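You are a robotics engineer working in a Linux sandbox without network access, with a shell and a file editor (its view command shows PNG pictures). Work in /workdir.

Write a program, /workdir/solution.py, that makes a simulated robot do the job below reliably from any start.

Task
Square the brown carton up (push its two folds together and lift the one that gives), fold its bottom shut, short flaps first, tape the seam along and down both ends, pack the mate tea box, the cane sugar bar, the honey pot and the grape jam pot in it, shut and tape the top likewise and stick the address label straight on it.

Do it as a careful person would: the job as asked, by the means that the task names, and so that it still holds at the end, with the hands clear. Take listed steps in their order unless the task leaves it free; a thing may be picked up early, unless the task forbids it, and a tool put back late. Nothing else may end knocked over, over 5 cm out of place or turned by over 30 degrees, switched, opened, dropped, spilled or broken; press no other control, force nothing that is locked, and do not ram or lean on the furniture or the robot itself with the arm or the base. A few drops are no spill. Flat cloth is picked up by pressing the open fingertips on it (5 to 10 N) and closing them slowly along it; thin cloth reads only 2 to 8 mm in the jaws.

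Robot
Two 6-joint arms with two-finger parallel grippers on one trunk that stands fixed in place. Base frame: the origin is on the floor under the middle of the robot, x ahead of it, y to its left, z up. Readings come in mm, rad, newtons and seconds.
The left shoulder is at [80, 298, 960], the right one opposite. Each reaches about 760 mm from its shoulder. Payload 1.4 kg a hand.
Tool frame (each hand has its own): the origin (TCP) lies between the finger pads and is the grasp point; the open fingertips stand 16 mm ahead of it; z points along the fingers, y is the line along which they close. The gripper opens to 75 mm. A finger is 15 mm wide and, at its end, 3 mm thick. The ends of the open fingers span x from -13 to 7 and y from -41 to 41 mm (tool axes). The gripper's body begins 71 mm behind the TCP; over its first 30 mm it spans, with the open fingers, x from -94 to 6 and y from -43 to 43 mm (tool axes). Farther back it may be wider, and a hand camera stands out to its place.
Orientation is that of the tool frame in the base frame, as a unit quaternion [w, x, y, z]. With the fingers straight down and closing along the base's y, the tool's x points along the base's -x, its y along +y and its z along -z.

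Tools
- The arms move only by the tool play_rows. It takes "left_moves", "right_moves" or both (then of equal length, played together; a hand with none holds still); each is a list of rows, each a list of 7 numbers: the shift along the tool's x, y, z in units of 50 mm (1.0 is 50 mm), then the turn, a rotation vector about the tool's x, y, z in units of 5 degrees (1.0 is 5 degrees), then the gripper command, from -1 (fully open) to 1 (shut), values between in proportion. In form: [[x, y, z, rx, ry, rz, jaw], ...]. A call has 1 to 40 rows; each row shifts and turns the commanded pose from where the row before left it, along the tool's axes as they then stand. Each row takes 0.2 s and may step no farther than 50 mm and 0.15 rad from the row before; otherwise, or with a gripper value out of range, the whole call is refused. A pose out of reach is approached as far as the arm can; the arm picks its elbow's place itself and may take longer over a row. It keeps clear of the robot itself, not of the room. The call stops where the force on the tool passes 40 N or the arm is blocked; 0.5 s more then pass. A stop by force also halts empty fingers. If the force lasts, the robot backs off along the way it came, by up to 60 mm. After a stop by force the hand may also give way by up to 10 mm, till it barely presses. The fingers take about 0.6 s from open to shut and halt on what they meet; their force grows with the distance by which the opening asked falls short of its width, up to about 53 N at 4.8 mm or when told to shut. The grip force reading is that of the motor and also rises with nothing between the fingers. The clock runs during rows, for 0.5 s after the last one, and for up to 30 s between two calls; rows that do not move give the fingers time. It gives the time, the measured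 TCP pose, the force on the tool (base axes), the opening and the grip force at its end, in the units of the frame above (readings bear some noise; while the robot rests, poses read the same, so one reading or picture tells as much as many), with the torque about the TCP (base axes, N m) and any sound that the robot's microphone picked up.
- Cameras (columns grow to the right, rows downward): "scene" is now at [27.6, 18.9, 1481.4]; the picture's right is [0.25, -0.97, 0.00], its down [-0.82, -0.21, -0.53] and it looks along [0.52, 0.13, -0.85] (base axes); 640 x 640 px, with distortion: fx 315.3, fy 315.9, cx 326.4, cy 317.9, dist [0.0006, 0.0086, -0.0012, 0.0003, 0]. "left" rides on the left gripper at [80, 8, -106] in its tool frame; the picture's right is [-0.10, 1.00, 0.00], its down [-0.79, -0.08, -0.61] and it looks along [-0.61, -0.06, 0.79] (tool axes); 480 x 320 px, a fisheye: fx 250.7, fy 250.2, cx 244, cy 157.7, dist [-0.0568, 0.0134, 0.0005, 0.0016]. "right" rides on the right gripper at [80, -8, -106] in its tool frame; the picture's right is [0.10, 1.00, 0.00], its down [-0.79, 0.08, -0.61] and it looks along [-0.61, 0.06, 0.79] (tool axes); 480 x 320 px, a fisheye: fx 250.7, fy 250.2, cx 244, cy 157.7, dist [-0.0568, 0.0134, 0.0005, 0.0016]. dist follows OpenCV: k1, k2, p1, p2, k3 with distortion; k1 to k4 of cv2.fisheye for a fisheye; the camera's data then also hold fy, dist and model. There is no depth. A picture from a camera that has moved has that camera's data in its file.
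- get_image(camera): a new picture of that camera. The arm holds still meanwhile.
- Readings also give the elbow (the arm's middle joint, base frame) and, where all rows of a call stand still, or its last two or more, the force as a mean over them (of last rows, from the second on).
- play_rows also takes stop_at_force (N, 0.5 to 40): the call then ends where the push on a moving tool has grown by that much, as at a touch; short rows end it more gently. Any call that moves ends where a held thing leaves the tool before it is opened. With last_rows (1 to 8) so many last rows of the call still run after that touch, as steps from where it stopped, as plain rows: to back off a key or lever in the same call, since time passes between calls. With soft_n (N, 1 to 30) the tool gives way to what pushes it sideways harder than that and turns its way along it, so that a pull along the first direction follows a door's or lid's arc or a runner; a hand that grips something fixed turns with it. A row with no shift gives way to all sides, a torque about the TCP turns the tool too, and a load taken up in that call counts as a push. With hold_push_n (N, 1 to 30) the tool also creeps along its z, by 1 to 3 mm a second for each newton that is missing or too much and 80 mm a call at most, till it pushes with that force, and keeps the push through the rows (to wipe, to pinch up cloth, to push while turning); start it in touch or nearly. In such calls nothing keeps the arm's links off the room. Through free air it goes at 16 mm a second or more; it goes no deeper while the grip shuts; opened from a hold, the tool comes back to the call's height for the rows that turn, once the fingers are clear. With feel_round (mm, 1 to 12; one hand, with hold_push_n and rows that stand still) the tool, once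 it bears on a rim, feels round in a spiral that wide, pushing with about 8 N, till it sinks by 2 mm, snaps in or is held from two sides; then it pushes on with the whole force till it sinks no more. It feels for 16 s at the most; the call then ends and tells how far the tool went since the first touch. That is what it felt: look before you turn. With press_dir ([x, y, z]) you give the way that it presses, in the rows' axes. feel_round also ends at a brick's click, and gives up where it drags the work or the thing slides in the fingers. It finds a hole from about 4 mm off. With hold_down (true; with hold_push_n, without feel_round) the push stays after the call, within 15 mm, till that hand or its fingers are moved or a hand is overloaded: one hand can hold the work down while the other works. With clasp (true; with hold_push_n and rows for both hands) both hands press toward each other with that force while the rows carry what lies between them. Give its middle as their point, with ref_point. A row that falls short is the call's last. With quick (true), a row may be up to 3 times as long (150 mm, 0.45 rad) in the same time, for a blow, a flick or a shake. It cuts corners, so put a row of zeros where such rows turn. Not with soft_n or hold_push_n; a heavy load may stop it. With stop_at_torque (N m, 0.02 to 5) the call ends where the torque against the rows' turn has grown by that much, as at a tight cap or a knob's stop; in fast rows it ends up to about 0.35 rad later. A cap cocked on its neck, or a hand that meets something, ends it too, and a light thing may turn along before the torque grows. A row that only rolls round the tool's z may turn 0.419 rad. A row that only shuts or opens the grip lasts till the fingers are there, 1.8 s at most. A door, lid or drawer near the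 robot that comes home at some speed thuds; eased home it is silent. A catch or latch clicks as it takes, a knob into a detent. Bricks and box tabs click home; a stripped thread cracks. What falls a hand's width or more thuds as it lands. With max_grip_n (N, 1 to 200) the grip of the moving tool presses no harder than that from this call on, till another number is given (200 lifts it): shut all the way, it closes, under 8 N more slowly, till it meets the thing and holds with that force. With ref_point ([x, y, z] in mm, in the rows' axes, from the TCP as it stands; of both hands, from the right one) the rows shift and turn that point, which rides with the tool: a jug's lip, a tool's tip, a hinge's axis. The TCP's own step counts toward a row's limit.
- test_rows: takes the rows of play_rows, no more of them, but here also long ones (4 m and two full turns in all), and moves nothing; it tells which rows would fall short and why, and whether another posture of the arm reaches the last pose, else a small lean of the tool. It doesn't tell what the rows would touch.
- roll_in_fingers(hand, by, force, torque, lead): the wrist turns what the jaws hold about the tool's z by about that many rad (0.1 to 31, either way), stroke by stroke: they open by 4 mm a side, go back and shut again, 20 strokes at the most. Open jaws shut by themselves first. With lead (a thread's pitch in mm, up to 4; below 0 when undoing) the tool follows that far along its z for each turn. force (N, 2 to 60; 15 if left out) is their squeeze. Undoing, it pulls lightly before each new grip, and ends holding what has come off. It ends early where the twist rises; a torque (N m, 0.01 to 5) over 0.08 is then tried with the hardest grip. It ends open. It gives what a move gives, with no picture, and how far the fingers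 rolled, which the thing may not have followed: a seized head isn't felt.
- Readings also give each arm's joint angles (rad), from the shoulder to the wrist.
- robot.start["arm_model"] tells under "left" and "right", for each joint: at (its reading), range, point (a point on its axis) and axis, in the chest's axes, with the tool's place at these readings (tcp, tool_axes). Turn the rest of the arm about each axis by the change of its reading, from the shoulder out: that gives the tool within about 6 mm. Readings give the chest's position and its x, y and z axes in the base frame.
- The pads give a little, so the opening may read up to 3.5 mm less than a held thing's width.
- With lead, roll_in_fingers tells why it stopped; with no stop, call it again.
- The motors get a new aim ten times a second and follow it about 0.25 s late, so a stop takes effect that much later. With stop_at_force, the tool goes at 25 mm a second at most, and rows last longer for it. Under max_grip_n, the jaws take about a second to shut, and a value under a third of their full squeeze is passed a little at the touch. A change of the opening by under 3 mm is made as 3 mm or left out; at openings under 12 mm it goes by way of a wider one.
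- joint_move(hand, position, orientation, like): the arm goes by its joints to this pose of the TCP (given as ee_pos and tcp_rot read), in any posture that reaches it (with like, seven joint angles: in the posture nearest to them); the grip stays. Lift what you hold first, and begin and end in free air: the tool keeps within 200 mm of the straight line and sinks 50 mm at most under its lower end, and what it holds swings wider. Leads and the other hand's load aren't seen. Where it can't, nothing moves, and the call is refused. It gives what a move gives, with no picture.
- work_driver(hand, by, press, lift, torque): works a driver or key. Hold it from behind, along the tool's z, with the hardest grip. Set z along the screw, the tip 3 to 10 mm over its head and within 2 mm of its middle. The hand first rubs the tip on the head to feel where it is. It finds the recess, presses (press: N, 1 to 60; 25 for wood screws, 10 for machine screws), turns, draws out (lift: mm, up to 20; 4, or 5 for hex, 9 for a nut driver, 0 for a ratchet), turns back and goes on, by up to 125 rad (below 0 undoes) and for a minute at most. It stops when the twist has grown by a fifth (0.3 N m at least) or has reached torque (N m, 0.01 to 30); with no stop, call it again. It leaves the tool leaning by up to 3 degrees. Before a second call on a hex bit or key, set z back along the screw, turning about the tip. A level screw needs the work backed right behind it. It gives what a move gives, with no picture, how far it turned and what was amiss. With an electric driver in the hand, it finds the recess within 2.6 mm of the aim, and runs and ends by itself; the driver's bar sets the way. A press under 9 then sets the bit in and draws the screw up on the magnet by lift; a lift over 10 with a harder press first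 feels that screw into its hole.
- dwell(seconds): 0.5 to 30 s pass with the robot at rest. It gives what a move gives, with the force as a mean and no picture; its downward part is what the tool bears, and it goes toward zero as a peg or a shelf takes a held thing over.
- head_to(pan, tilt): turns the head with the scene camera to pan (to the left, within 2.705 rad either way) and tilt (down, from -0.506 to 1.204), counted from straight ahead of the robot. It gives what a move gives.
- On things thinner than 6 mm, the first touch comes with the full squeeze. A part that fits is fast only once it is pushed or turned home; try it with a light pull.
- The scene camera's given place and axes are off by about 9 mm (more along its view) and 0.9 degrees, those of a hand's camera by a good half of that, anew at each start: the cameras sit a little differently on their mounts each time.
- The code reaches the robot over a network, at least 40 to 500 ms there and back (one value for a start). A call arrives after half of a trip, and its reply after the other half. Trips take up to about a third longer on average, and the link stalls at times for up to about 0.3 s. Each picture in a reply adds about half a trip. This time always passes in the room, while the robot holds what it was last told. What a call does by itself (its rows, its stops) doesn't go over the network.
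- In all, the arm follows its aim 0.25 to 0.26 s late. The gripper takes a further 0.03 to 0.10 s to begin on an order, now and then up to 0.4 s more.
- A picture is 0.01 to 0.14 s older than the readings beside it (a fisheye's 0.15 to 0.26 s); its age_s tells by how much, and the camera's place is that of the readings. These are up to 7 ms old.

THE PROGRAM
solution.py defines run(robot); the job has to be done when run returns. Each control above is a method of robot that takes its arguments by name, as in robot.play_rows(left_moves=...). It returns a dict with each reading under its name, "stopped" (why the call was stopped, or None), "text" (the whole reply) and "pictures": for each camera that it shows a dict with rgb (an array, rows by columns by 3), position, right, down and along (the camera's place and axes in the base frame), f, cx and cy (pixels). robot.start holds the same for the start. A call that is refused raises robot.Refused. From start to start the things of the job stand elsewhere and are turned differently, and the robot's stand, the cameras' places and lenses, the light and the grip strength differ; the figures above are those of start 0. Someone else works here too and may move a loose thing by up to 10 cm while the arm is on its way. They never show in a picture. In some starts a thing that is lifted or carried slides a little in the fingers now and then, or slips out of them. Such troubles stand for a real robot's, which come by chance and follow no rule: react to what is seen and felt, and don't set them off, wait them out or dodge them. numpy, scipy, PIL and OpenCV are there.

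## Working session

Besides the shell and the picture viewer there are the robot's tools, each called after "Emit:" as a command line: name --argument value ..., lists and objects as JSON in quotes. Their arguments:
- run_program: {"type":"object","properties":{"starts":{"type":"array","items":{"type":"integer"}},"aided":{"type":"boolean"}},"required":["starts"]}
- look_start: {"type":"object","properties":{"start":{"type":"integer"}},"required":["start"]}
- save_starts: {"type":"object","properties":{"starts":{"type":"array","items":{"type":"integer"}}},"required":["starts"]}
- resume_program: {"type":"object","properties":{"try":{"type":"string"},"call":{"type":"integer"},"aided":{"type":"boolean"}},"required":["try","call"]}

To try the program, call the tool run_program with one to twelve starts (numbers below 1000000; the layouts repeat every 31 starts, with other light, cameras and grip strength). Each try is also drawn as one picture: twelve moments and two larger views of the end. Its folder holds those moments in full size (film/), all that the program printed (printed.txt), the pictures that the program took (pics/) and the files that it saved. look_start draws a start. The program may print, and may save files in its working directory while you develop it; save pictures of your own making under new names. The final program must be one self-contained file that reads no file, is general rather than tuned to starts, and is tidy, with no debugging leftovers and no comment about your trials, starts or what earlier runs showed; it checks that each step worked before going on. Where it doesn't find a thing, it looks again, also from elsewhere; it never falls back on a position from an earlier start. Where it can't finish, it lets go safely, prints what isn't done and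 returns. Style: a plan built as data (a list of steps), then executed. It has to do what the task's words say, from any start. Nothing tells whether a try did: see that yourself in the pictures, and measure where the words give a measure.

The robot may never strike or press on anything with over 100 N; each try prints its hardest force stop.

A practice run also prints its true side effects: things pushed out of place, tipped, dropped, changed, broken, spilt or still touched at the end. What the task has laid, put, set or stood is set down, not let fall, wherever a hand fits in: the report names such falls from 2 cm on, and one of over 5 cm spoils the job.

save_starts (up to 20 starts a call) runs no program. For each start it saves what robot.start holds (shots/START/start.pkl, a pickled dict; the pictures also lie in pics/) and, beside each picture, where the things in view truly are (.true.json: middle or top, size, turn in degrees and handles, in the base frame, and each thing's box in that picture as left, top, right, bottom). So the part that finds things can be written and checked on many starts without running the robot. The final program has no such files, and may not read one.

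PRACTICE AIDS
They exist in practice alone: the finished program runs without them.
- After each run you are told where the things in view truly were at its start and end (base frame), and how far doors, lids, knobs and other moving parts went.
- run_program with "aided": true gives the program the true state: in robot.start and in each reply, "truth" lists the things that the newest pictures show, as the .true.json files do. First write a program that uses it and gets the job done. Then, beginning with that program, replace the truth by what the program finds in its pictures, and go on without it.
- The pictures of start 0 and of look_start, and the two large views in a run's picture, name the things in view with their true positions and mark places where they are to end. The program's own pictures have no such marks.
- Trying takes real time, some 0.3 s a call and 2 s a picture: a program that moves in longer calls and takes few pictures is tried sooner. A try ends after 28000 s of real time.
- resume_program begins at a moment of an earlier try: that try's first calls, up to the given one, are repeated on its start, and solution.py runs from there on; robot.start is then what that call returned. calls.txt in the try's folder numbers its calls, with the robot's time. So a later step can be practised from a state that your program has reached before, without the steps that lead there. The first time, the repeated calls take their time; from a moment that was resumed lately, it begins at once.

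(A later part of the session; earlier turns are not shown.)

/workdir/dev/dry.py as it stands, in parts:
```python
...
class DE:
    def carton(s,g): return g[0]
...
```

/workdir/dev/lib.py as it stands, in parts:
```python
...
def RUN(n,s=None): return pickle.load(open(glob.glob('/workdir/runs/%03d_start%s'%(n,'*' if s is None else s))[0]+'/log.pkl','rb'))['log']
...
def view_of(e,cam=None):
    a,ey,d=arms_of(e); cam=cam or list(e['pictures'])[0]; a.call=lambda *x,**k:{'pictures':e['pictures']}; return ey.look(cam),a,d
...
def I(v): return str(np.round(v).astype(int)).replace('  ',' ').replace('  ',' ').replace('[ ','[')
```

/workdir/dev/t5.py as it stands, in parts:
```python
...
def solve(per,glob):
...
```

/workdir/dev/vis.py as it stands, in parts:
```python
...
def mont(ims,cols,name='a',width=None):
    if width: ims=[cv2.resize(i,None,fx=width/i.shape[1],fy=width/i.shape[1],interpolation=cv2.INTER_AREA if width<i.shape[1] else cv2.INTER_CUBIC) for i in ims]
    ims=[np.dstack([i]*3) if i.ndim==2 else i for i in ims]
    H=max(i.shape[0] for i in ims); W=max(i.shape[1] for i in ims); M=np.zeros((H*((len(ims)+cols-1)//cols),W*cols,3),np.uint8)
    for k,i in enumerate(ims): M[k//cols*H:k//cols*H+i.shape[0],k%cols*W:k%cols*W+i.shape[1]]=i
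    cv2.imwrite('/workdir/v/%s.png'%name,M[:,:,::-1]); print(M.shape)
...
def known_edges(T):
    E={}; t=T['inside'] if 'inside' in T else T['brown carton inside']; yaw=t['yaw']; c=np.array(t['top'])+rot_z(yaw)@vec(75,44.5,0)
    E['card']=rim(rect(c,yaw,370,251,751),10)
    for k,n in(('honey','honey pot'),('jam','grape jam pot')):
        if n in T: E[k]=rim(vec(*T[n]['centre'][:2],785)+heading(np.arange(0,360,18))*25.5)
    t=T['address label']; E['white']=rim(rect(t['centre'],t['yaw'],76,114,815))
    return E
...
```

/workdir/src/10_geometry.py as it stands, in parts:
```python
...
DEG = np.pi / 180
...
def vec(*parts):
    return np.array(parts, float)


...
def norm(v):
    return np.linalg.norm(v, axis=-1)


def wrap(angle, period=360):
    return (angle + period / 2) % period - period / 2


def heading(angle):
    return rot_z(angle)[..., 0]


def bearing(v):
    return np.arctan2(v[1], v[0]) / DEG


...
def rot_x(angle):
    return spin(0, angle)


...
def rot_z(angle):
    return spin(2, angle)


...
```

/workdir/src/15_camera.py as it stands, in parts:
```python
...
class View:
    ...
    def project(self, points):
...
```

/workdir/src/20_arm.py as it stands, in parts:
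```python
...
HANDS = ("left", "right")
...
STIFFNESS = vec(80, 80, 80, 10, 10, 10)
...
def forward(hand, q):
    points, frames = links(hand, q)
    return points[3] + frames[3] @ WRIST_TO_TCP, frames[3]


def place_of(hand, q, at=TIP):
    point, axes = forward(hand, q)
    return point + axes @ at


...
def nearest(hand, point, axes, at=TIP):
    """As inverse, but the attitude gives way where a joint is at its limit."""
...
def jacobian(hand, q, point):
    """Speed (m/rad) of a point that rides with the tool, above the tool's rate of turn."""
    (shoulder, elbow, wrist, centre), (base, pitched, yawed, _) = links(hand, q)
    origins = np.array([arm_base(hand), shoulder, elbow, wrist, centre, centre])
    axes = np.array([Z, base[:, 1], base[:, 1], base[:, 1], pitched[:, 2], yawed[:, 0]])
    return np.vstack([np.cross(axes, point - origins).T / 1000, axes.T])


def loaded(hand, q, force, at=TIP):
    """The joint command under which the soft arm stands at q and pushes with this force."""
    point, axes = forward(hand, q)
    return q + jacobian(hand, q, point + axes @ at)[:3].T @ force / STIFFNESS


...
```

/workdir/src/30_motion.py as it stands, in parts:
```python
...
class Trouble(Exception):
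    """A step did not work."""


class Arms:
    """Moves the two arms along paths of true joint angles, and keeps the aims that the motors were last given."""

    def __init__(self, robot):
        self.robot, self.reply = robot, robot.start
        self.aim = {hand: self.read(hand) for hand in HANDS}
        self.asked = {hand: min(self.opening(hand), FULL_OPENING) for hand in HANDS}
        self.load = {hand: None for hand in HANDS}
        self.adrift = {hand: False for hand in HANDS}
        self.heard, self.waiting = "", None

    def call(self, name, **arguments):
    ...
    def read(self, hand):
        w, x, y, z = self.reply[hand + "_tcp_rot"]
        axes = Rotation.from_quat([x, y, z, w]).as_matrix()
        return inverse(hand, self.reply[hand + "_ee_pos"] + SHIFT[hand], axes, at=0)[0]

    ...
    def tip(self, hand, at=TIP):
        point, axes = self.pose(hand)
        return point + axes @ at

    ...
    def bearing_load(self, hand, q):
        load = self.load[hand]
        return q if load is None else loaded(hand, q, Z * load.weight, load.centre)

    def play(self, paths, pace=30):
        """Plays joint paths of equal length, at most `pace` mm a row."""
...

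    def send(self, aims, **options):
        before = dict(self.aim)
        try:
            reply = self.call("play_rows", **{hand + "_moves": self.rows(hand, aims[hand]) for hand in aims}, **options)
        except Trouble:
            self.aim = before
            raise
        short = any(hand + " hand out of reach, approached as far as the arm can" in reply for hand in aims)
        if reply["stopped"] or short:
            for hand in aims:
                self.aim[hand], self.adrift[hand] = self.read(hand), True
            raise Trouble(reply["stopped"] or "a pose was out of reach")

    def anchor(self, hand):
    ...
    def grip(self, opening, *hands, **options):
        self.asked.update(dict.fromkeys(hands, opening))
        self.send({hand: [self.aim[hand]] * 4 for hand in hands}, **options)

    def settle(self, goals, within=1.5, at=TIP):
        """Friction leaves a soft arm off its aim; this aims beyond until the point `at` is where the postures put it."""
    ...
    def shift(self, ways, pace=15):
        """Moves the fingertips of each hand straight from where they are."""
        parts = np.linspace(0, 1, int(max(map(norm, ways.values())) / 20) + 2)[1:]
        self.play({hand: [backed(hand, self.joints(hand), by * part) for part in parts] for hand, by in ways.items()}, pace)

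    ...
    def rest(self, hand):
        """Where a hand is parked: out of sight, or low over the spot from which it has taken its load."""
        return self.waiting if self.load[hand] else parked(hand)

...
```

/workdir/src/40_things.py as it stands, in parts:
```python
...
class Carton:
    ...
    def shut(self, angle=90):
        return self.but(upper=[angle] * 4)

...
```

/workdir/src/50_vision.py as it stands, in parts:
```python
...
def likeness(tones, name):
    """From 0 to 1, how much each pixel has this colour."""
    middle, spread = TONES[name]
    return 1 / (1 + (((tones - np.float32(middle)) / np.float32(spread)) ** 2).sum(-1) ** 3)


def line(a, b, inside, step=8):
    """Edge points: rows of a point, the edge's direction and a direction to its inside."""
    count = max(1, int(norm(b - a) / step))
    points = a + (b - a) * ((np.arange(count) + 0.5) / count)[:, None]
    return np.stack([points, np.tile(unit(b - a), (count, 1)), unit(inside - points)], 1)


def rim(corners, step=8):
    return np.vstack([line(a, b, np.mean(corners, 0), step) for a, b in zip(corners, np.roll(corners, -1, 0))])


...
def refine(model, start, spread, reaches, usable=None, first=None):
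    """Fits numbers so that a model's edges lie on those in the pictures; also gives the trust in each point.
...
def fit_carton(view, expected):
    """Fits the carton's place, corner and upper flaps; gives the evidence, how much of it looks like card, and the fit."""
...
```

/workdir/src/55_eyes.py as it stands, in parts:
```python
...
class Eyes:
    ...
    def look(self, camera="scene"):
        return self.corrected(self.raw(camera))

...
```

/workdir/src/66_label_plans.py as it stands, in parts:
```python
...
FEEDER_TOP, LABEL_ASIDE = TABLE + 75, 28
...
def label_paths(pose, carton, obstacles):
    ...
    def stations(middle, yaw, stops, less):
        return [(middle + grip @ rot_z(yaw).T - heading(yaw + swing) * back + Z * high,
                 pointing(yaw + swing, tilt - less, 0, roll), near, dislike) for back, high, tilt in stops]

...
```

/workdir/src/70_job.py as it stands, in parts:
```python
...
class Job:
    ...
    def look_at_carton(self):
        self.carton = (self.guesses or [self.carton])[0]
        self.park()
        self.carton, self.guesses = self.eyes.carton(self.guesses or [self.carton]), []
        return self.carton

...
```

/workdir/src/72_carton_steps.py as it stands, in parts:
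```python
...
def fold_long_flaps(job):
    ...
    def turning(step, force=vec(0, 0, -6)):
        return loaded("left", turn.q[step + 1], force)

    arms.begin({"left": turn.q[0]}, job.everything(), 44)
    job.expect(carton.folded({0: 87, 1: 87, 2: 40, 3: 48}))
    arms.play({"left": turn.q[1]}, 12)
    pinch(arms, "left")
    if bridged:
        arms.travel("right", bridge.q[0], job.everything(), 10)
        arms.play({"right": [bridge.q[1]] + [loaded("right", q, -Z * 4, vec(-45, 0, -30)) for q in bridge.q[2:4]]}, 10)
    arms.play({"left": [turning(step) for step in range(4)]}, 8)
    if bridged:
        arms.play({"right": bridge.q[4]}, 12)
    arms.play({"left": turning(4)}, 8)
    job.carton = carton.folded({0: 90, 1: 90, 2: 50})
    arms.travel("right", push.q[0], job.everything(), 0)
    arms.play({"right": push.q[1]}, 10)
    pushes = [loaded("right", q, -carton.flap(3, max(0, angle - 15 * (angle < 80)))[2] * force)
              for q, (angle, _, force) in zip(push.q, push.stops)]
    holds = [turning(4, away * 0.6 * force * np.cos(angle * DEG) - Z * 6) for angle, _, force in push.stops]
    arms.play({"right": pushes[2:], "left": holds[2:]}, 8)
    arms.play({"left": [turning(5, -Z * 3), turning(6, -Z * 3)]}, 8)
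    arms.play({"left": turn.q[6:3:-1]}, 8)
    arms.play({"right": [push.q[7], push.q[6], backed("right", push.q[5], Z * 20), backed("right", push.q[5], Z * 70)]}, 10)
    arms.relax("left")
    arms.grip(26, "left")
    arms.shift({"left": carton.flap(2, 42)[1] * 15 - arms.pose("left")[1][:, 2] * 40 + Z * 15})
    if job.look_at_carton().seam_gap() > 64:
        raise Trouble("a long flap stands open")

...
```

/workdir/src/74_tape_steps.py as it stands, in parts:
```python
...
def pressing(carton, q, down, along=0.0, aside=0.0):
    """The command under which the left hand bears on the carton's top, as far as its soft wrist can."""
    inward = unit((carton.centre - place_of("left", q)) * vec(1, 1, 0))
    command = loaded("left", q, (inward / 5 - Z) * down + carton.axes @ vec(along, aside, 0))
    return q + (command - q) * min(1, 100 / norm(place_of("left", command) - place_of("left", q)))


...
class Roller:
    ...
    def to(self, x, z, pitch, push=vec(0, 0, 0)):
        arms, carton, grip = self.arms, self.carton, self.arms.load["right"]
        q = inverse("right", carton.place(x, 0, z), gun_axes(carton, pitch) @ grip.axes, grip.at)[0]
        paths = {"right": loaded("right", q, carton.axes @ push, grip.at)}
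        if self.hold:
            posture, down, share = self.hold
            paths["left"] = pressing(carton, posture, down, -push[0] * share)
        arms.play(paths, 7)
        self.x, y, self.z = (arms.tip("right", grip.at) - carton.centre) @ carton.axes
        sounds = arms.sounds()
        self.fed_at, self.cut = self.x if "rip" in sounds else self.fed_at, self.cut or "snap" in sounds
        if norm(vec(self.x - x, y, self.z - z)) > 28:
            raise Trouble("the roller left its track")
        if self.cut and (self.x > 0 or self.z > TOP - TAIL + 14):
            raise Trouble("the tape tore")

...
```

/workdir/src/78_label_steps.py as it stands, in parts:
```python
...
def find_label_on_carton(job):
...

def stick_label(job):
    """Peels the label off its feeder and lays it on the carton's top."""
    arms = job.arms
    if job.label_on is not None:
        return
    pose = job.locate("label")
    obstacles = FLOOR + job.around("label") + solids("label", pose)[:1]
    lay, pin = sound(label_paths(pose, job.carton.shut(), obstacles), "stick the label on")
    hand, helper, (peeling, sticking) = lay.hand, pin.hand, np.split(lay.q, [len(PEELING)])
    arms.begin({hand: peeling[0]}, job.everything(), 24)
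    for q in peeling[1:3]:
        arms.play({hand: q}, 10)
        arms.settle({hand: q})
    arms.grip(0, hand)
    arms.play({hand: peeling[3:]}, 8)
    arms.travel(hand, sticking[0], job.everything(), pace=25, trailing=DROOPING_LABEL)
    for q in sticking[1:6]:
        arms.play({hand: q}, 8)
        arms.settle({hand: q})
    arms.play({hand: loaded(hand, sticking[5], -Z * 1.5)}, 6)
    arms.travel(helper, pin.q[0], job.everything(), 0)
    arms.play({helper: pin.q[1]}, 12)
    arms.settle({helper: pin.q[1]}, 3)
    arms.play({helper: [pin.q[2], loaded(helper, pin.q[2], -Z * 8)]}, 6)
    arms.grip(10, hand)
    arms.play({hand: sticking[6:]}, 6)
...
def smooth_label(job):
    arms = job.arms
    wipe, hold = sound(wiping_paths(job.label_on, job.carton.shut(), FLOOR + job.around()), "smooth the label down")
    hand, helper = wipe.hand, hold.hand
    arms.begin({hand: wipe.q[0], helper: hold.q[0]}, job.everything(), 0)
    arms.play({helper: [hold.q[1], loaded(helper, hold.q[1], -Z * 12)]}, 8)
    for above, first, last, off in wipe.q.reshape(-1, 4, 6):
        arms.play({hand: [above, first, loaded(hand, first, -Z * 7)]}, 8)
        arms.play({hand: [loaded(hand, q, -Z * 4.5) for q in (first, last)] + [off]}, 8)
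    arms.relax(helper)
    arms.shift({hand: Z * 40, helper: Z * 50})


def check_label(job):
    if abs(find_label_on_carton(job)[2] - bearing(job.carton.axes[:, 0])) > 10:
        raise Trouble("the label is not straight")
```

```bash
cd /workdir; python3 - <<'E'
import re
def sub(f,a,b):
    s=open(f).read(); assert s.count(a)==1,(f,a,s.count(a)); open(f,'w').write(s.replace(a,b))
m='src/30_motion.py'
sub(m,'''    """A step did not work."""
''','''    """A step did not work."""


class Blocked(Trouble):
    """The robot found a hand too far from its aim, and let off."""
''')
sub(m,'''        self.heard, self.waiting = "", None
''','''        self.heard, self.waiting, self.pressed, self.leeway = "", None, {}, 46
''')
sub(m,'''    def send(self, aims, **options):
        before = dict(self.aim)
''','''    def may_rest(self, hand, q, command):
        """The robot counts a hand as blocked that ends a call farther from its aim than its push accounts for."""
        aim, point = self.bearing_load(hand, command), forward(hand, q)[0]
        push = np.linalg.solve(jacobian(hand, q, point).T, STIFFNESS * (aim - q))[:3]
        return norm(forward(hand, aim)[0] - point) < self.leeway + 4 * max(0, norm(push) - 3)

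    def press(self, paths, rests, pace):
        """Plays paths that end beyond where the hands come to rest. The push is eased at the end, and taken up again next time."""
        ends = {hand: np.atleast_2d(path)[-1] for hand, path in paths.items()}
        if paths.keys() <= self.pressed.keys():
            paths = {hand: np.vstack([self.pressed[hand], path]) for hand, path in paths.items()}
        for share in np.linspace(1, 0.5, 11):
            eased = {hand: q + (ends[hand] - q) * share for hand, q in rests.items()}
            if all(self.may_rest(hand, q, eased[hand]) for hand, q in rests.items()):
                break
        try:
            self.play({hand: np.vstack([path, eased[hand]]) if share < 1 else path for hand, path in paths.items()}, pace)
        except Blocked:
            self.leeway -= 6
            self.play({hand: (q + eased[hand]) / 2 for hand, q in rests.items()}, pace)
            share = 0
        self.pressed = ends if share < 1 else {}

    def send(self, aims, **options):
        before, self.pressed = dict(self.aim), {}
''')
sub(m,'''            for hand in aims:
                self.aim[hand], self.adrift[hand] = self.read(hand), True
            raise Trouble(reply["stopped"] or "a pose was out of reach")
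''','''            for hand in HANDS if reply["stopped"] else aims:
                self.aim[hand], self.adrift[hand] = self.read(hand), True
            why = reply["stopped"] or "a pose was out of reach"
            raise Blocked(why) if "blocked" in why else Trouble(why)
''')
t='src/74_tape_steps.py'
sub(t,'''        paths = {"right": loaded("right", q, carton.axes @ push, grip.at)}
        if self.hold:
            posture, down, share = self.hold
            paths["left"] = pressing(carton, posture, down, -push[0] * share)
        arms.play(paths, 7)
''','''        paths, rests = {"right": loaded("right", q, carton.axes @ push, grip.at)}, {"right": q}
        if self.hold:
            rests["left"], down, share = self.hold
            paths["left"] = pressing(carton, rests["left"], down, -push[0] * share)
        arms.press(paths, rests, 7)
''')
c='src/72_carton_steps.py'
sub(c,'''    arms.play({"left": [turning(step) for step in range(4)]}, 8)
''','''    arms.press({"left": [turning(step) for step in range(4)]}, {"left": turn.q[4]}, 8)
''')
sub(c,'''    arms.play({"left": turning(4)}, 8)
''','''    arms.press({"left": turning(4)}, {"left": turn.q[5]}, 8)
''')
sub(c,'''    arms.play({"right": pushes[2:], "left": holds[2:]}, 8)
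''','''    arms.press({"right": pushes[2:], "left": holds[2:]}, {"right": push.q[-1], "left": turn.q[5]}, 8)
''')
E
grep -n "def long_flap_paths" -A52 src/60_plans.py; sed -n 1,200p src/50_vision.py
```

```text
230:def long_flap_paths(carton, obstacles):
231-    """One hand turns the first long flap while the other keeps both short ones down and then pushes the second."""
232-    turner, helper, first, second = "left", "right", 2, 3
233-    away, level = carton.wall(second)[1], carton.folded({0: 90, 1: 90})
234-    begun = [angle * (angle > 8) for angle in carton.upper]
235-    lean, swing = grid((0, -8, -16), (-10, 0, 10))
236-    axes = pointing(bearing(-carton.axes[:, 0]) + swing, 46, lean, 180)
237-    point = carton.place(-63, -swing, HEIGHT / 2 - 10)
238-    bridge = Path(helper, [(point + away * aside + Z * high, axes, obstacles, abs(lean + 8) / 30 + abs(swing) / 15)
239-                           for aside, high in ((0, 110), (0, 35), (0, 0), (20, 0), (30, 110))], 10, rigid=True)
240-    stations = []
241-    for step, angle in enumerate(np.maximum(FIRST_FLAP, begun[first]), -1):
242-        near = [bridge.balls(3)] if step < 4 else []
243-        near += [level.folded({second: a}).boxes()[4 + second] for a in (20, 40, 60, 80)] * (step == 4)
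244-        now = level.folded({first: angle, second: 90 if step > 4 else begun[second]})
245-        stations.append(pinch_station(now, first, obstacles + near, range(50, 81, 5), (-95, -85), 52 * (step < 0), [4 + first]))
246-    turn = Path(turner, stations, 6, rigid=True, roomy=10)
247-    tilt, lean, roll, place = grid((30, 45, 60), range(-45, 46, 15), range(0, 360, 45), range(-60, 61, 30))
248-    axes, stations = pointing(bearing(-away), tilt, lean, roll), []
249-    stops = [(max(angle, begun[second]), gap, force) for angle, gap, force in SECOND_FLAP]
250-    for angle, gap, _ in stops:
251-        now = level.folded({first: 50, second: angle})
252-        hinge, along, normal = now.flap(second, angle)
253-        point = hinge + along * 62 + normal * (2 + gap) + carton.axes[:, 0] * place[:, None]
254-        stations.append((touching(point, normal, axes), axes, obstacles + [turn.balls(5)] + now.boxes(work=[4 + second]),
255-                         (lean / 30) ** 2 * 0.2 + ((tilt - 45) / 20) ** 2 * 0.3 + abs(place) / 200))
256-    push = Path(helper, stations, 0, rigid=True, roomy=10)
257-    push.stops = stops
258-    return effort([bridge, turn, push]), bridge, turn, push
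259-
260-
261-def cheapest(options, good, tries=99):
262-    """The first plan that costs no more than `good`, else the best of those tried."""
263-    best = None
264-    for _, plan in zip(range(tries), options):
265-        best = plan if best is None or plan[0] < best[0] else best
266-        if best[0] <= good:
267-            break
268-    return best
269-
270-
271-def sound(plan, what):
272-    if plan[0] > 20:
273-        raise Trouble(f"there is no room or reach to {what}")
274-    return plan[1:]
275-
276-
277-def closing_places(things, lower):
278-    """Places where the flaps can be folded, the best first; `lower` is the angle of the flaps that the carton stands on."""
279-    places = [standing(x, y, yaw, lower=[lower] * 4) for x, y, yaw in
280-              zip(*grid(range(430, 506, 15), range(-75, 46, 20), (-68, -76) if lower else (-64, -72)))]
281-    return sorted(places, key=lambda place: things.crowding(place, 50, 70) + norm(place.centre[:2] - vec(450, -15)) / 60
282-                  + place.axes[0, 0] * bool(lower))
# ---------------------------------------------------------------- finding things in pictures
# A tone is log(red / green), log(blue / green) and log(green), counted from the table's own colour.

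TONES = {"table": ((0, 0, -0.25), (0.1, 0.12, 0.8)), "card": ((0.33, -0.12, -0.45), (0.13, 0.15, 0.7)),
         "white": ((0.16, 0.17, 0.3), (0.11, 0.13, 0.4)), "sugar": ((0.19, 0.04, 0.2), (0.1, 0.12, 0.28)),
         "jam": ((0.72, 0.9, -1.0), (0.3, 0.35, 0.6)), "honey": ((0.24, -0.6, 0.17), (0.13, 0.25, 0.3)),
         "tea": ((-0.3, -0.38, -0.3), (0.19, 0.24, 0.6)), "red": ((1.25, 0.15, -1.0), (0.5, 0.3, 0.7)),
         "dark": ((0.08, 0.27, -1.45), (0.25, 0.28, 0.85))}
GLARE = (0.17, 0.11, 0.25)


def sample(image, pixels):
    """The picture's values at these pixels, not a number outside it."""
    flat = np.ascontiguousarray(pixels, np.float32).reshape(-1, 1, 2)
    parts = [cv2.remap(image, part, None, cv2.INTER_LINEAR, borderValue=[np.nan] * 4)
             for part in np.array_split(flat, len(flat) // 30000 + 1)]
    return np.concatenate(parts).reshape(pixels.shape[:-1] + image.shape[2:])


def tones_of(view, balls):
    """The picture's tones, not a number where these spheres hide the room."""
    light = np.log(cv2.GaussianBlur(view.rgb.astype(np.float32), (0, 0), 0.6) + 4)
    tones = np.dstack([light[..., 0] - light[..., 1], light[..., 2] - light[..., 1], light[..., 1]])
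    top = sample(tones, view.project(np.column_stack(grid(range(380, 740, 12), range(-520, 520, 12), [TABLE]))))
    green = top[(top[:, 0] < -0.04) & (top[:, 1] < -0.04) & (top[:, 2] > 4.3)]
    tones -= np.median(green, axis=0) if len(green) > 30 else vec(-0.17, -0.18, 5.14)
    tones[(view.rgb.min(-1) > 225) & (view.rgb.max(-1) > 250)] = GLARE
    hidden = np.zeros(tones.shape[:2], np.uint8)
    for part in balls:
        for ray, pixel, radius in zip(part.centres - view.position, view.project(part.centres), part.radii):
            if ray @ view.axes[:, 2] > radius + 15:
                cv2.circle(hidden, pixel.astype(int).tolist(), int(view.focal[0] * (radius + 4) / norm(ray)) + 3, 1, -1)
    tones[hidden > 0] = np.nan
    return tones


def likeness(tones, name):
    """From 0 to 1, how much each pixel has this colour."""
    middle, spread = TONES[name]
    return 1 / (1 + (((tones - np.float32(middle)) / np.float32(spread)) ** 2).sum(-1) ** 3)


def line(a, b, inside, step=8):
    """Edge points: rows of a point, the edge's direction and a direction to its inside."""
    count = max(1, int(norm(b - a) / step))
    points = a + (b - a) * ((np.arange(count) + 0.5) / count)[:, None]
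    return np.stack([points, np.tile(unit(b - a), (count, 1)), unit(inside - points)], 1)


def rim(corners, step=8):
    return np.vstack([line(a, b, np.mean(corners, 0), step) for a, b in zip(corners, np.roll(corners, -1, 0))])


def disc(middle, radius):
    return rim(middle + heading(np.arange(0, 360, 15)) * radius)


def oblong(middle, length, width):
    return rim(middle + np.array([(1, 1, 0), (-1, 1, 0), (-1, -1, 0), (1, -1, 0)]) * vec(length, width, 0) / 2)


def block(middle, size, eye):
    """The edges that bound a cuboid as it is seen from the eye."""
    half, edges = vec(*size) / 2, []
    for k, a, b in zip(*grid(range(3), (-1, 1), (-1, 1))):
        along, u, v = np.roll(np.eye(3), -int(k), 0)
        point = middle + (a * u + b * v) * half
        if a * u @ (eye - point) * (b * v @ (eye - point)) < 0:
            edges.append(line(point - along * half, point + along * half, middle))
    return np.vstack(edges)


def placed(edges, pose):
    """Edges moved to a pose on the table: x, y and yaw."""
    moved = edges @ rot_z(pose[2]).T
    moved[:, 0, :2] += pose[:2]
    return moved


def across(view, edges):
    """Where edge points lie in the picture, and the picture's direction out of the edge."""
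    at, ahead, inside = view.project(np.stack([edges[:, 0] + shift for shift in (0, edges[:, 1], edges[:, 2])]))
    out = unit((ahead - at)[:, ::-1] * vec(1, -1) + 1e-9)
    return at, out * np.where((out * (inside - at)).sum(-1) > 0, -1, 1)[:, None]


def steps_found(image, at, out, reach):
    """Across each edge point, how far off the picture's value falls most, and by how much."""
    offsets = np.arange(-reach - 1.5, reach + 1.6, 0.5)
    profile = sample(image, at[:, None] + out[:, None] * offsets[:, None])
    fall = profile[:, :-4] - profile[:, 4:]
    fall = np.nan_to_num(norm(fall) if fall.ndim == 3 else fall)
    best = (fall * np.exp(-0.5 * (offsets[2:-2] / reach) ** 2))[:, 1:-1].argmax(1) + 1
    before, peak, after = (fall[np.arange(len(at)), best + k] for k in (-1, 0, 1))
    nudge = np.clip(0.25 * (after - before) / np.maximum(2 * peak - before - after, 1e-3), -0.25, 0.25)
    return offsets[2:-2][best] + nudge, peak


def refine(model, start, spread, reaches, usable=None, first=None):
    """Fits numbers so that a model's edges lie on those in the pictures; also gives the trust in each point.

    model(numbers) lists (view, image, edges); usable(numbers) may give a weight for each edge point."""
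    numbers, spread = np.array(start if first is None else first, float), np.asarray(spread, float)
    for reach in reaches:
        found = []
        for view, image, edges in model(numbers):
            at, out = across(view, edges)
            offset, strength = steps_found(image, at, out, reach)
            found.append((at + out * offset[:, None], out, np.clip(strength * 4 - 0.6, 0, 1)))
        target, out, weight = map(np.concatenate, zip(*found))
        weight = weight * (usable(numbers) if usable else 1)

        def miss(trial):
            return ((np.vstack([view.project(edges[:, 0]) for view, _, edges in model(trial)]) - target) * out).sum(-1)

        now, change = miss(numbers), np.zeros(len(numbers))
        slope = np.column_stack([(miss(numbers + step) - now) * 50 for step in np.diag(spread / 50)])
        for _ in range(6):
            trust = weight / (1 + ((now + slope @ change) / (0.6 + reach / 4)) ** 2) ** 2
            change = -np.linalg.solve(slope.T * trust @ slope / 2 + np.eye(len(numbers)),
                                      slope.T * trust @ now / 2 + (numbers - start) / spread)
        numbers = numbers + change * spread
    return numbers, trust


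class Look:
    """How a thing looks: its colour, that round it, its size and its edges for an eye in its own frame."""

    def __init__(self, colour, ground, size, edges, turns=(0, 180), solid=False):
        self.colour, self.ground, self.size, self.edges, self.turns, self.solid = colour, ground, size, edges, turns, solid

    def image(self, view):
        return 1 - likeness(view.tones, self.ground) if self.solid else likeness(view.tones, self.colour)

    def outline(self, view, pose):
        return self.edges((view.position - vec(*pose[:2], 0)) @ rot_z(pose[2]))

    def spots(self, view, low, high):
        """The places within these bounds where a patch of the thing's colour and size stands out most, and how much."""
        x, y = np.meshgrid(*[np.arange(a - 60, b + 60, 4.0) for a, b in zip(low, high)])
        tones = sample(view.tones, view.project(np.dstack([x, y, np.full(x.shape, TABLE + self.size[2])])))
        colour, ground = (np.nan_to_num(likeness(tones, name)) for name in (self.colour, self.ground))
        inner, outer = int(self.size[1] / 4), int(self.size[0] / 4) + 12
        excess = np.maximum(0, cv2.blur(colour, (outer, outer)) - self.size[0] * self.size[1] / (4 * outer) ** 2)
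        apart = np.clip((cv2.blur(ground, (outer, outer)) - 2 * excess) / 0.2, 0, 1)
        score, x, y = (image[15:-15, 15:-15] for image in (cv2.blur(colour, (inner, inner)) * apart, x, y))
        spots = []
        while len(spots) < 3 and (not spots or score.max() > max(0.15, spots[0][1] / 2)):
            best = np.unravel_index(score.argmax(), score.shape)
            spots.append((vec(x[best], y[best]), score[best]))
            score = score * (np.hypot(x - x[best], y - y[best]) > self.size[1])
        return spots

    def fit(self, view, middle):
        """The thing's pose about this place, and how much of its outline shows there (0 to 1)."""
        image, options = self.image(view), []
        shifts = np.column_stack(grid(*[np.linspace(-1, 1, 15) * (12 + self.size[1] / 6)] * 2, [0]))
        centre = vec(*middle, TABLE + self.size[2])
        moves = view.project(centre + shifts) - view.project(centre)
        for yaw in np.arange(*self.turns, 900 / self.size[0]):
            at, out = across(view, placed(self.outline(view, (*middle, yaw)), (*middle, yaw)))
            fall = sum(sample(image, at - out * d + moves[:, None]) - sample(image, at + out * d + moves[:, None])
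                       for d in (1.5, 3.5))
            scores = np.nan_to_num(fall).mean(1)
            options.append((scores.max(), vec(*middle + shifts[scores.argmax(), :2], yaw)))
        pose = max(options, key=lambda option: option[0])[1]
        edges = self.outline(view, pose)
        pose, trust = refine(lambda pose: [(view, image, placed(edges, pose))], pose, (10, 10, 10), (5, 3, 2))
        return pose, trust.mean()

    def find(self, view, low, high):
        """The thing's likeliest pose within these bounds, and how well it shows there (0 to 1)."""
        fits = [(*self.fit(view, middle), score) for middle, score in self.spots(view, low, high)]
        pose, shown, score = max(fits, key=lambda fit: fit[1] * (0.5 + fit[2]))
        return pose, shown * min(1, score / 0.4)

    def confirm(self, view, pose):
        """The thing's pose in a close view, if it is still about where it was, and how much of its outline shows.

        The hand's shadow falls on it there, so only its hue counts, and its size tells how far off it is."""
        def model(numbers):
            return [(view.moved(np.r_[0, 0, numbers[3], 0, 0, 0]), image, placed(edges, numbers))]

        hue, edges = np.float32(TONES[self.colour][0][:2]), self.outline(view, pose)
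        if self.colour in POTS:
            edges = lid_outline(view.position - vec(*pose[:2], 0))
        image = np.clip(view.tones[..., :2] @ hue / (hue @ hue) * 2.5 - 0.75, 0, 1)
        image = cv2.morphologyEx(np.nan_to_num(image), cv2.MORPH_CLOSE, np.ones((9, 9))) + 0 * image
        numbers, _ = refine(model, np.r_[pose, 0], (6, 6, 5, 3), (16, 12, 8, 5, 3))
        (seen, _, edges), = model(numbers)
        at, out = across(seen, edges)
        falls = sample(image, at - out * 3.5) - sample(image, at + out * 3.5)
        return numbers[:3], np.nansum(falls) / max(12, np.isfinite(falls).sum())


def lid_outline(eye):
    """The far part of a pot's rim and the sides of its lid, as they are seen from the eye."""
    middle, side = Z * (TABLE + 46), np.arccos(min(1, 26 / norm(eye[:2]))) / DEG
    arc = middle + heading(bearing(eye) + np.linspace(side, 360 - side, 17)) * 26
    return np.vstack([line(a, b, middle) for a, b in zip(arc, arc[1:])] + [line(a, a - Z * 10, middle, 3) for a in arc[[0, -1]]])
```

```bash
cd /workdir; grep -n "STUCK_LABEL" -B1 -A2 src/50_vision.py; grep -n "def fit_grip" -A26 src/50_vision.py; grep -n "^def \|^class " src/10_geometry.py
```

```text
230-             [disc(Z * (TABLE + 57), 36), block(vec(-121, -30.5, TABLE + 29), (118, 19, 36), eye)]), turns=(0, 360))}
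231:STUCK_LABEL = Look("white", "card", (114, 76, 107), lambda eye: oblong(Z * (TABLE + 107), 114, 76))
232-WORK_AREA = ((290, -620), (730, 580))
233-
17:def vec(*parts):
21:def unit(v):
26:def norm(v):
30:def wrap(angle, period=360):
34:def heading(angle):
38:def bearing(v):
42:def spin(axis, angle):
54:def rot_x(angle):
58:def rot_y(angle):
62:def rot_z(angle):
66:def from_rotvec(w):
70:def to_rotvec(m):
74:def grid(*ranges):
79:def pointing(head, tilt=0, lean=0, roll=0):
84:def outside(excess):
88:class Box:
99:class Can:
112:class Balls:
```

```bash
cd /workdir; sed -n 232,362p src/50_vision.py | grep -n "^def \|^class " ; tail -32 src/50_vision.py; cat >> src/50_vision.py <<'E'


def fit_held_label(view, middle, yaw):
    """How far the label that droops from the fingers is turned from this yaw, and how much of its outline shows.

    `middle` is the point of its middle line at which it is held."""
    def model(numbers):
        turn, roll, slope, droop = numbers[3:]
        along = np.linspace(-14, 100, 9)
        slopes = (slope + droop * (along[1:] + along[:-1]) / 200) * DEG
        spine = np.cumsum(np.vstack([vec(0, 0, 0), np.column_stack([np.cos(slopes), 0 * slopes, -np.sin(slopes)]) * 14.25]), axis=0)
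        corners = np.vstack([spine + Y * 38, spine[::-1] - Y * 38]) - spine[1]
        corners = middle + numbers[:3] + corners @ (rot_z(yaw + turn) @ rot_x(roll)).T
        edges = [line(a, b, corners.mean(0), 7 if k % 9 == 8 else 6.5) for k, (a, b) in enumerate(zip(corners, np.roll(corners, -1, 0)))]
        return [(view, likeness(view.tones, "white"), np.vstack(edges))]

    numbers, trust = refine(model, vec(0, 0, 0, 0, 0, 18, 20), (6, 6, 3, 8, 2.5, 4, 10), (8, 5, 3, 2))
    return numbers[3], trust.mean(), numbers, model
E
cd dev; python3 - <<'E'
from vis import *
import re
ims=[]
for s in (0,2,4,9,12,17,20,26,27,30):
    L=RUN(112,s); lines=[l for l in open('/workdir/runs/112_start%d/out.txt'%s) if ' lab0 ' in l]
    o=''
    for l in lines[:2]:
        n=int(l.split()[0][1:]); e=[e for e in L if e['n']==n][0]
        v,a,d=view_of(e); c=d['carton']; yaw=bearing(c.axes[:,0]); tip=a.tip('left')
        mid=tip+c.axes[:,1]*(LABEL_ASIDE-(tip-c.centre)@c.axes[:,1])
        t=time.time(); turn,shown,num,model=fit_held_label(v,mid,yaw)
        T=e['T']['address label']; true=wrap(T['yaw']+90-yaw,180)
        o+=' | true %.0f got %.1f sh %.2f %s'%(true,turn,shown,num.round())
        if l is lines[0]:
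            u=v.project(mid+c.axes[:,0]*40).astype(int); im=cv2.resize(v.rgb[u[1]-45:u[1]+45,u[0]-45:u[0]+45],None,fx=3,fy=3,interpolation=cv2.INTER_CUBIC)
            for p in v.project(model(num)[0][2][:,0]): cv2.circle(im,tuple(((p-u+45+.5)*3).astype(int).tolist()),1,(255,0,0),-1)
            ims.append(im)
    print(s,o.replace('  ',' ').replace('  ',' '),'%.1fs'%(time.time()-t))
mont(ims,5)
E
```

```text
4:def find_things(view, names, carton=None, known=()):
15:def find_table(view):
23:def find_leaflet(view):
34:def right_way_round(view, pose):
45:def panel_corners(boxes):
49:def panel_edges(boxes):
56:def in_sight(eye, points, boxes):
66:def silhouette(view, boxes):
73:def fit_carton(view, expected):
        at, out = across(view, edges[in_sight(view.position, edges[:, 0], boxes)])
        crowd = np.exp(-((at[:, None] - at) ** 2).sum(-1) / 12).sum(1)
        strength = np.minimum(steps_found(shades, at, out, 1)[1], 0.45) - 0.22
        surprise = 3 * np.minimum(np.abs(numbers[4:] - expected.upper) / 25, 1).sum()
        return (strength / crowd).sum() * 2 + (cover * silhouette(view, boxes)).sum() / 25 - surprise

    def scan(numbers, index, values):
        return max((np.r_[numbers[:index], value, numbers[index + 1:]] for value in values), key=evidence)

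    def visible(numbers):
        boxes = state(numbers).boxes()
        return in_sight(view.position, panel_edges(boxes)[:, 0], boxes)

    def settled(numbers, reaches):
        return refine(lambda numbers: [(view, shades, panel_edges(state(numbers).boxes()))], numbers,
                      [8, 8, 5, 0.1 if firm else 5] + [8 if upright else 0.5] * 4, reaches, visible)[0]

    numbers = vec(*expected.centre[:2], 0, expected.corner, *expected.upper)
    corners = np.r_[2, 15:121:12] - numbers[3] if prone else np.arange(-30, 31, 10)
    for turns, corners in ((range(-40, 41, 8), corners), (range(-6, 7, 2), np.arange(-6, 7, 3))):
        corners = [90] if firm else numbers[3] + corners
        numbers = max((best_shift(np.r_[numbers[:2], numbers[2] + turn, max(2, corner), numbers[4:]])
                       for turn in turns for corner in corners), key=lambda option: option[0])[1]
    numbers = settled(numbers, (5, 3))
    for index in range(4, 8) if upright else ():
        numbers = scan(numbers, index, range(-16, 101, 4))
    numbers = settled(numbers, (4, 3, 2))
    carton = state(np.r_[numbers[:3], max(2, numbers[3]), numbers[4:]])
    inside = view.tones[silhouette(view, carton.boxes()) > 0]
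    return evidence(numbers), 1 - np.nanmean(likeness(inside, "table") + likeness(inside, "white")) * 4, carton


0  | true -1 got -2.0 sh 0.71 [ 3. -3. 1. -2. 1. 19. 23.] | true -1 got -1.9 sh 0.73 [ 4. -3. 1. -2. 1. 19. 23.] 0.5s
2  | true -6 got -6.8 sh 0.63 [ 3. 1. 1. -7. 3. 18. 23.] | true -6 got -6.3 sh 0.61 [ 2. -2. 1. -6. 3. 18. 22.] 0.5s
4  | true -2 got -2.9 sh 0.66 [-1. -1. 0. -3. 3. 18. 23.] | true -1 got -2.6 sh 0.65 [ 0. -1. 1. -3. 3. 18. 23.] 0.5s
9  | true -1 got -2.1 sh 0.72 [ 2. 0. 1. -2. 1. 19. 22.] | true 0 got -1.6 sh 0.72 [ 2. -1. 1. -2. 1. 19. 23.] 0.5s
12  | true -0 got -1.3 sh 0.68 [ 1. 2. 0. -1. -0. 19. 22.] | true -0 got -1.3 sh 0.74 [ 2. 0. 0. -1. 0. 19. 23.] 0.5s
17  | true 1 got -0.4 sh 0.72 [ 1. 4. 0. -0. 0. 19. 24.] | true 1 got -0.4 sh 0.78 [ 1. 3. 0. -0. 0. 19. 24.] 0.5s
20  | true 0 got -0.7 sh 0.78 [-1. -3. -0. -1. 1. 19. 21.] | true 0 got -0.8 sh 0.77 [ 1. -2. 0. -1. 1. 18. 22.] 0.5s
26  | true -1 got -2.1 sh 0.69 [-0. -3. 0. -2. 0. 19. 23.] | true 0 got -1.5 sh 0.71 [-0. -3. 0. -2. 0. 19. 24.] 0.5s
27  | true -0 got -2.0 sh 0.72 [ 1. 2. 1. -2. 1. 18. 23.] | true 1 got -1.9 sh 0.71 [ 2. 1. 1. -2. 1. 18. 23.] 0.5s
30  | true -0 got -2.2 sh 0.69 [-1. -1. 0. -2. 2. 18. 23.] | true -0 got -1.7 sh 0.73 [-0. -1. 0. -2. 2. 18. 22.] 0.5s
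(540, 1350, 3)
```

View /workdir/v/a.png

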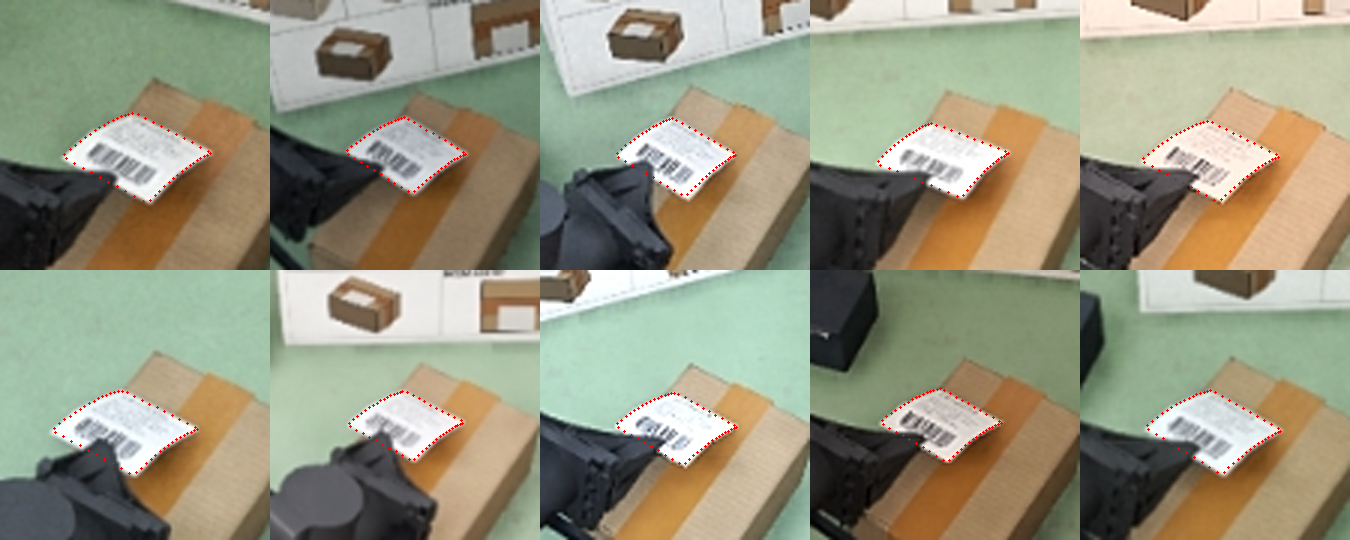

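```bash
cd /workdir; python3 - <<'E'
def sub(f,a,b):
    s=open(f).read(); assert s.count(a)==1,(f,a,s.count(a)); open(f,'w').write(s.replace(a,b))
f='src/50_vision.py'
s=open(f).read(); s=s[:s.index('\n\ndef fit_held_label')]
s+='''

def fit_held_label(view, middle, yaw):
    """How far the label that droops from the fingers is turned from this yaw, and how much of its outline shows.

    `middle` is the point of its middle line at which it is held."""
    def model(numbers):
        turn, roll, slope, droop = numbers[3:]
        slopes = (slope + droop * np.linspace(-0.07, 0.93, 8)) * DEG
        spine = np.cumsum([vec(0, 0, 0), *(vec(np.cos(a), 0, -np.sin(a)) * 114 / 8 for a in slopes)], axis=0)
        corners = np.vstack([spine + Y * 38, spine[::-1] - Y * 38]) - spine[1]
        return [(view, image, rim(middle + numbers[:3] + corners @ (rot_z(yaw + turn) @ rot_x(roll)).T, 6.5))]

    image = likeness(view.tones, "white")
    numbers, trust = refine(model, vec(0, 0, 0, 0, 0, 18, 18), (6, 6, 3, 8, 2.5, 1.5, 3), (8, 5, 3, 2))
    return numbers[3], trust.mean()
'''
open(f,'w').write(s)
p='src/66_label_plans.py'
sub(p,'heading(yaw + swing) * back','heading(yaw) * back')
l='src/78_label_steps.py'
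sub(l,'''def stick_label(job):''','''def straightened(job, hand, postures):
    """The label may turn in the fingers as it comes off; these postures are turned back by what is seen of that."""
    carton, tip = job.carton, job.arms.tip(hand)
    middle = tip + carton.axes[:, 1] * (LABEL_ASIDE - (tip - carton.centre) @ carton.axes[:, 1])
    turn, shown = fit_held_label(job.eyes.look(), middle, bearing(carton.axes[:, 0]))
    back = rot_z(-turn * (shown > 0.35))
    return [nearest(hand, place_of(hand, q), back @ forward(hand, q)[1]) for q in postures]


def stick_label(job):''')
sub(l,'''    for q in sticking[1:6]:
''','''    arms.play({hand: sticking[1]}, 8)
    arms.settle({hand: sticking[1]})
    sticking = straightened(job, hand, sticking)
    for q in sticking[1:6]:
''')
sub(l,'''    arms.shift({hand: Z * 40, helper: Z * 50})
''','''    arms.shift({hand: Z * 40, helper: Z * 50})
    before = (job.label_on[:2] - job.carton.centre[:2]) @ job.carton.axes[:2, :2]
    job.carton = job.look_at_carton().shut()
    if norm((find_label_on_carton(job)[:2] - job.carton.centre[:2]) @ job.carton.axes[:2, :2] - before) > 6:
        raise Trouble("the label slid under the fingers")
''')
sub(l,'''    if abs(find_label_on_carton(job)[2] - bearing(job.carton.axes[:, 0])) > 10:''','''    if abs(wrap(job.label_on[2] - bearing(job.carton.axes[:, 0]), 180)) > 10:''')
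E
cd dev; python3 - <<'E'
from vis import *
for s in (0,2,4,9,12,17,20,26,27,30):
    L=RUN(112,s); lines=[l for l in open('/workdir/runs/112_start%d/out.txt'%s) if ' lab0 ' in l]
    n=int(lines[0].split()[0][1:]); e=[e for e in L if e['n']==n][0]
    v,a,d=view_of(e); c=d['carton']; yaw=bearing(c.axes[:,0]); tip=a.tip('left')
    mid=tip+c.axes[:,1]*(LABEL_ASIDE-(tip-c.centre)@c.axes[:,1])
    turn,shown=fit_held_label(v,mid,yaw)
    T=e['T']['address label']; true=wrap(T['yaw']+90-yaw,180)
    # the labelled carton at the end
    e=[e for e in L if e['pictures'] and 'scene' in e['pictures']][-1]; v,a,d=view_of(e); c=d['carton']
    ev,sh,k=fit_carton(v,c); T=e['T']['brown carton']; R=rot_z(T['yaw']-180); m=np.array(T['centre'])+R@vec(0,77,0)
    print(s,'true %.1f got %.1f sh %.2f'%(true,turn,shown),'| carton shown %.2f'%sh,'err',I((k.centre-m)[:2]),'%.1f'%wrap(bearing(k.axes[:,0])-T['yaw'],180),I(k.upper),'before',I((c.centre-m)[:2]))
E
```

```text
0 true -0.8 got -2.9 sh 0.64 | carton shown 0.25 err [-1 -1] 0.7 [92 92 83 82] before [1 -2]
2 true -6.4 got -6.7 sh 0.58 | carton shown 0.28 err [-2 -1] -0.1 [92 92 84 83] before [-1 -2]
4 true -2.0 got -2.7 sh 0.62 | carton shown 0.17 err [-3 0] 1.0 [84 92 85 82] before [5 1]
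9 true -1.0 got -1.8 sh 0.66 | carton shown 0.25 err [-1 0] -0.1 [92 92 83 82] before [0 -1]
12 true -0.2 got -1.5 sh 0.65 | carton shown 0.21 err [-2 -3] 0.5 [92 92 84 82] before [0 -4]
17 true 0.6 got -0.7 sh 0.75 | carton shown 0.25 err [-1 -2] 0.3 [96 96 84 98] before [1 -3]
20 true 0.1 got -1.2 sh 0.73 | carton shown 0.24 err [-3 1] 0.2 [92 92 83 97] before [0 0]
26 true -0.6 got -1.9 sh 0.62 | carton shown 0.22 err [-1 -2] 1.0 [92 92 83 83] before [1 -5]
27 true -0.4 got -1.6 sh 0.66 | carton shown 0.24 err [-2 1] -0.2 [92 93 82 90] before [-1 0]
30 true -0.3 got -2.0 sh 0.65 | carton shown 0.23 err [-2 -1] 0.6 [92 92 84 82] before [1 -3]
```

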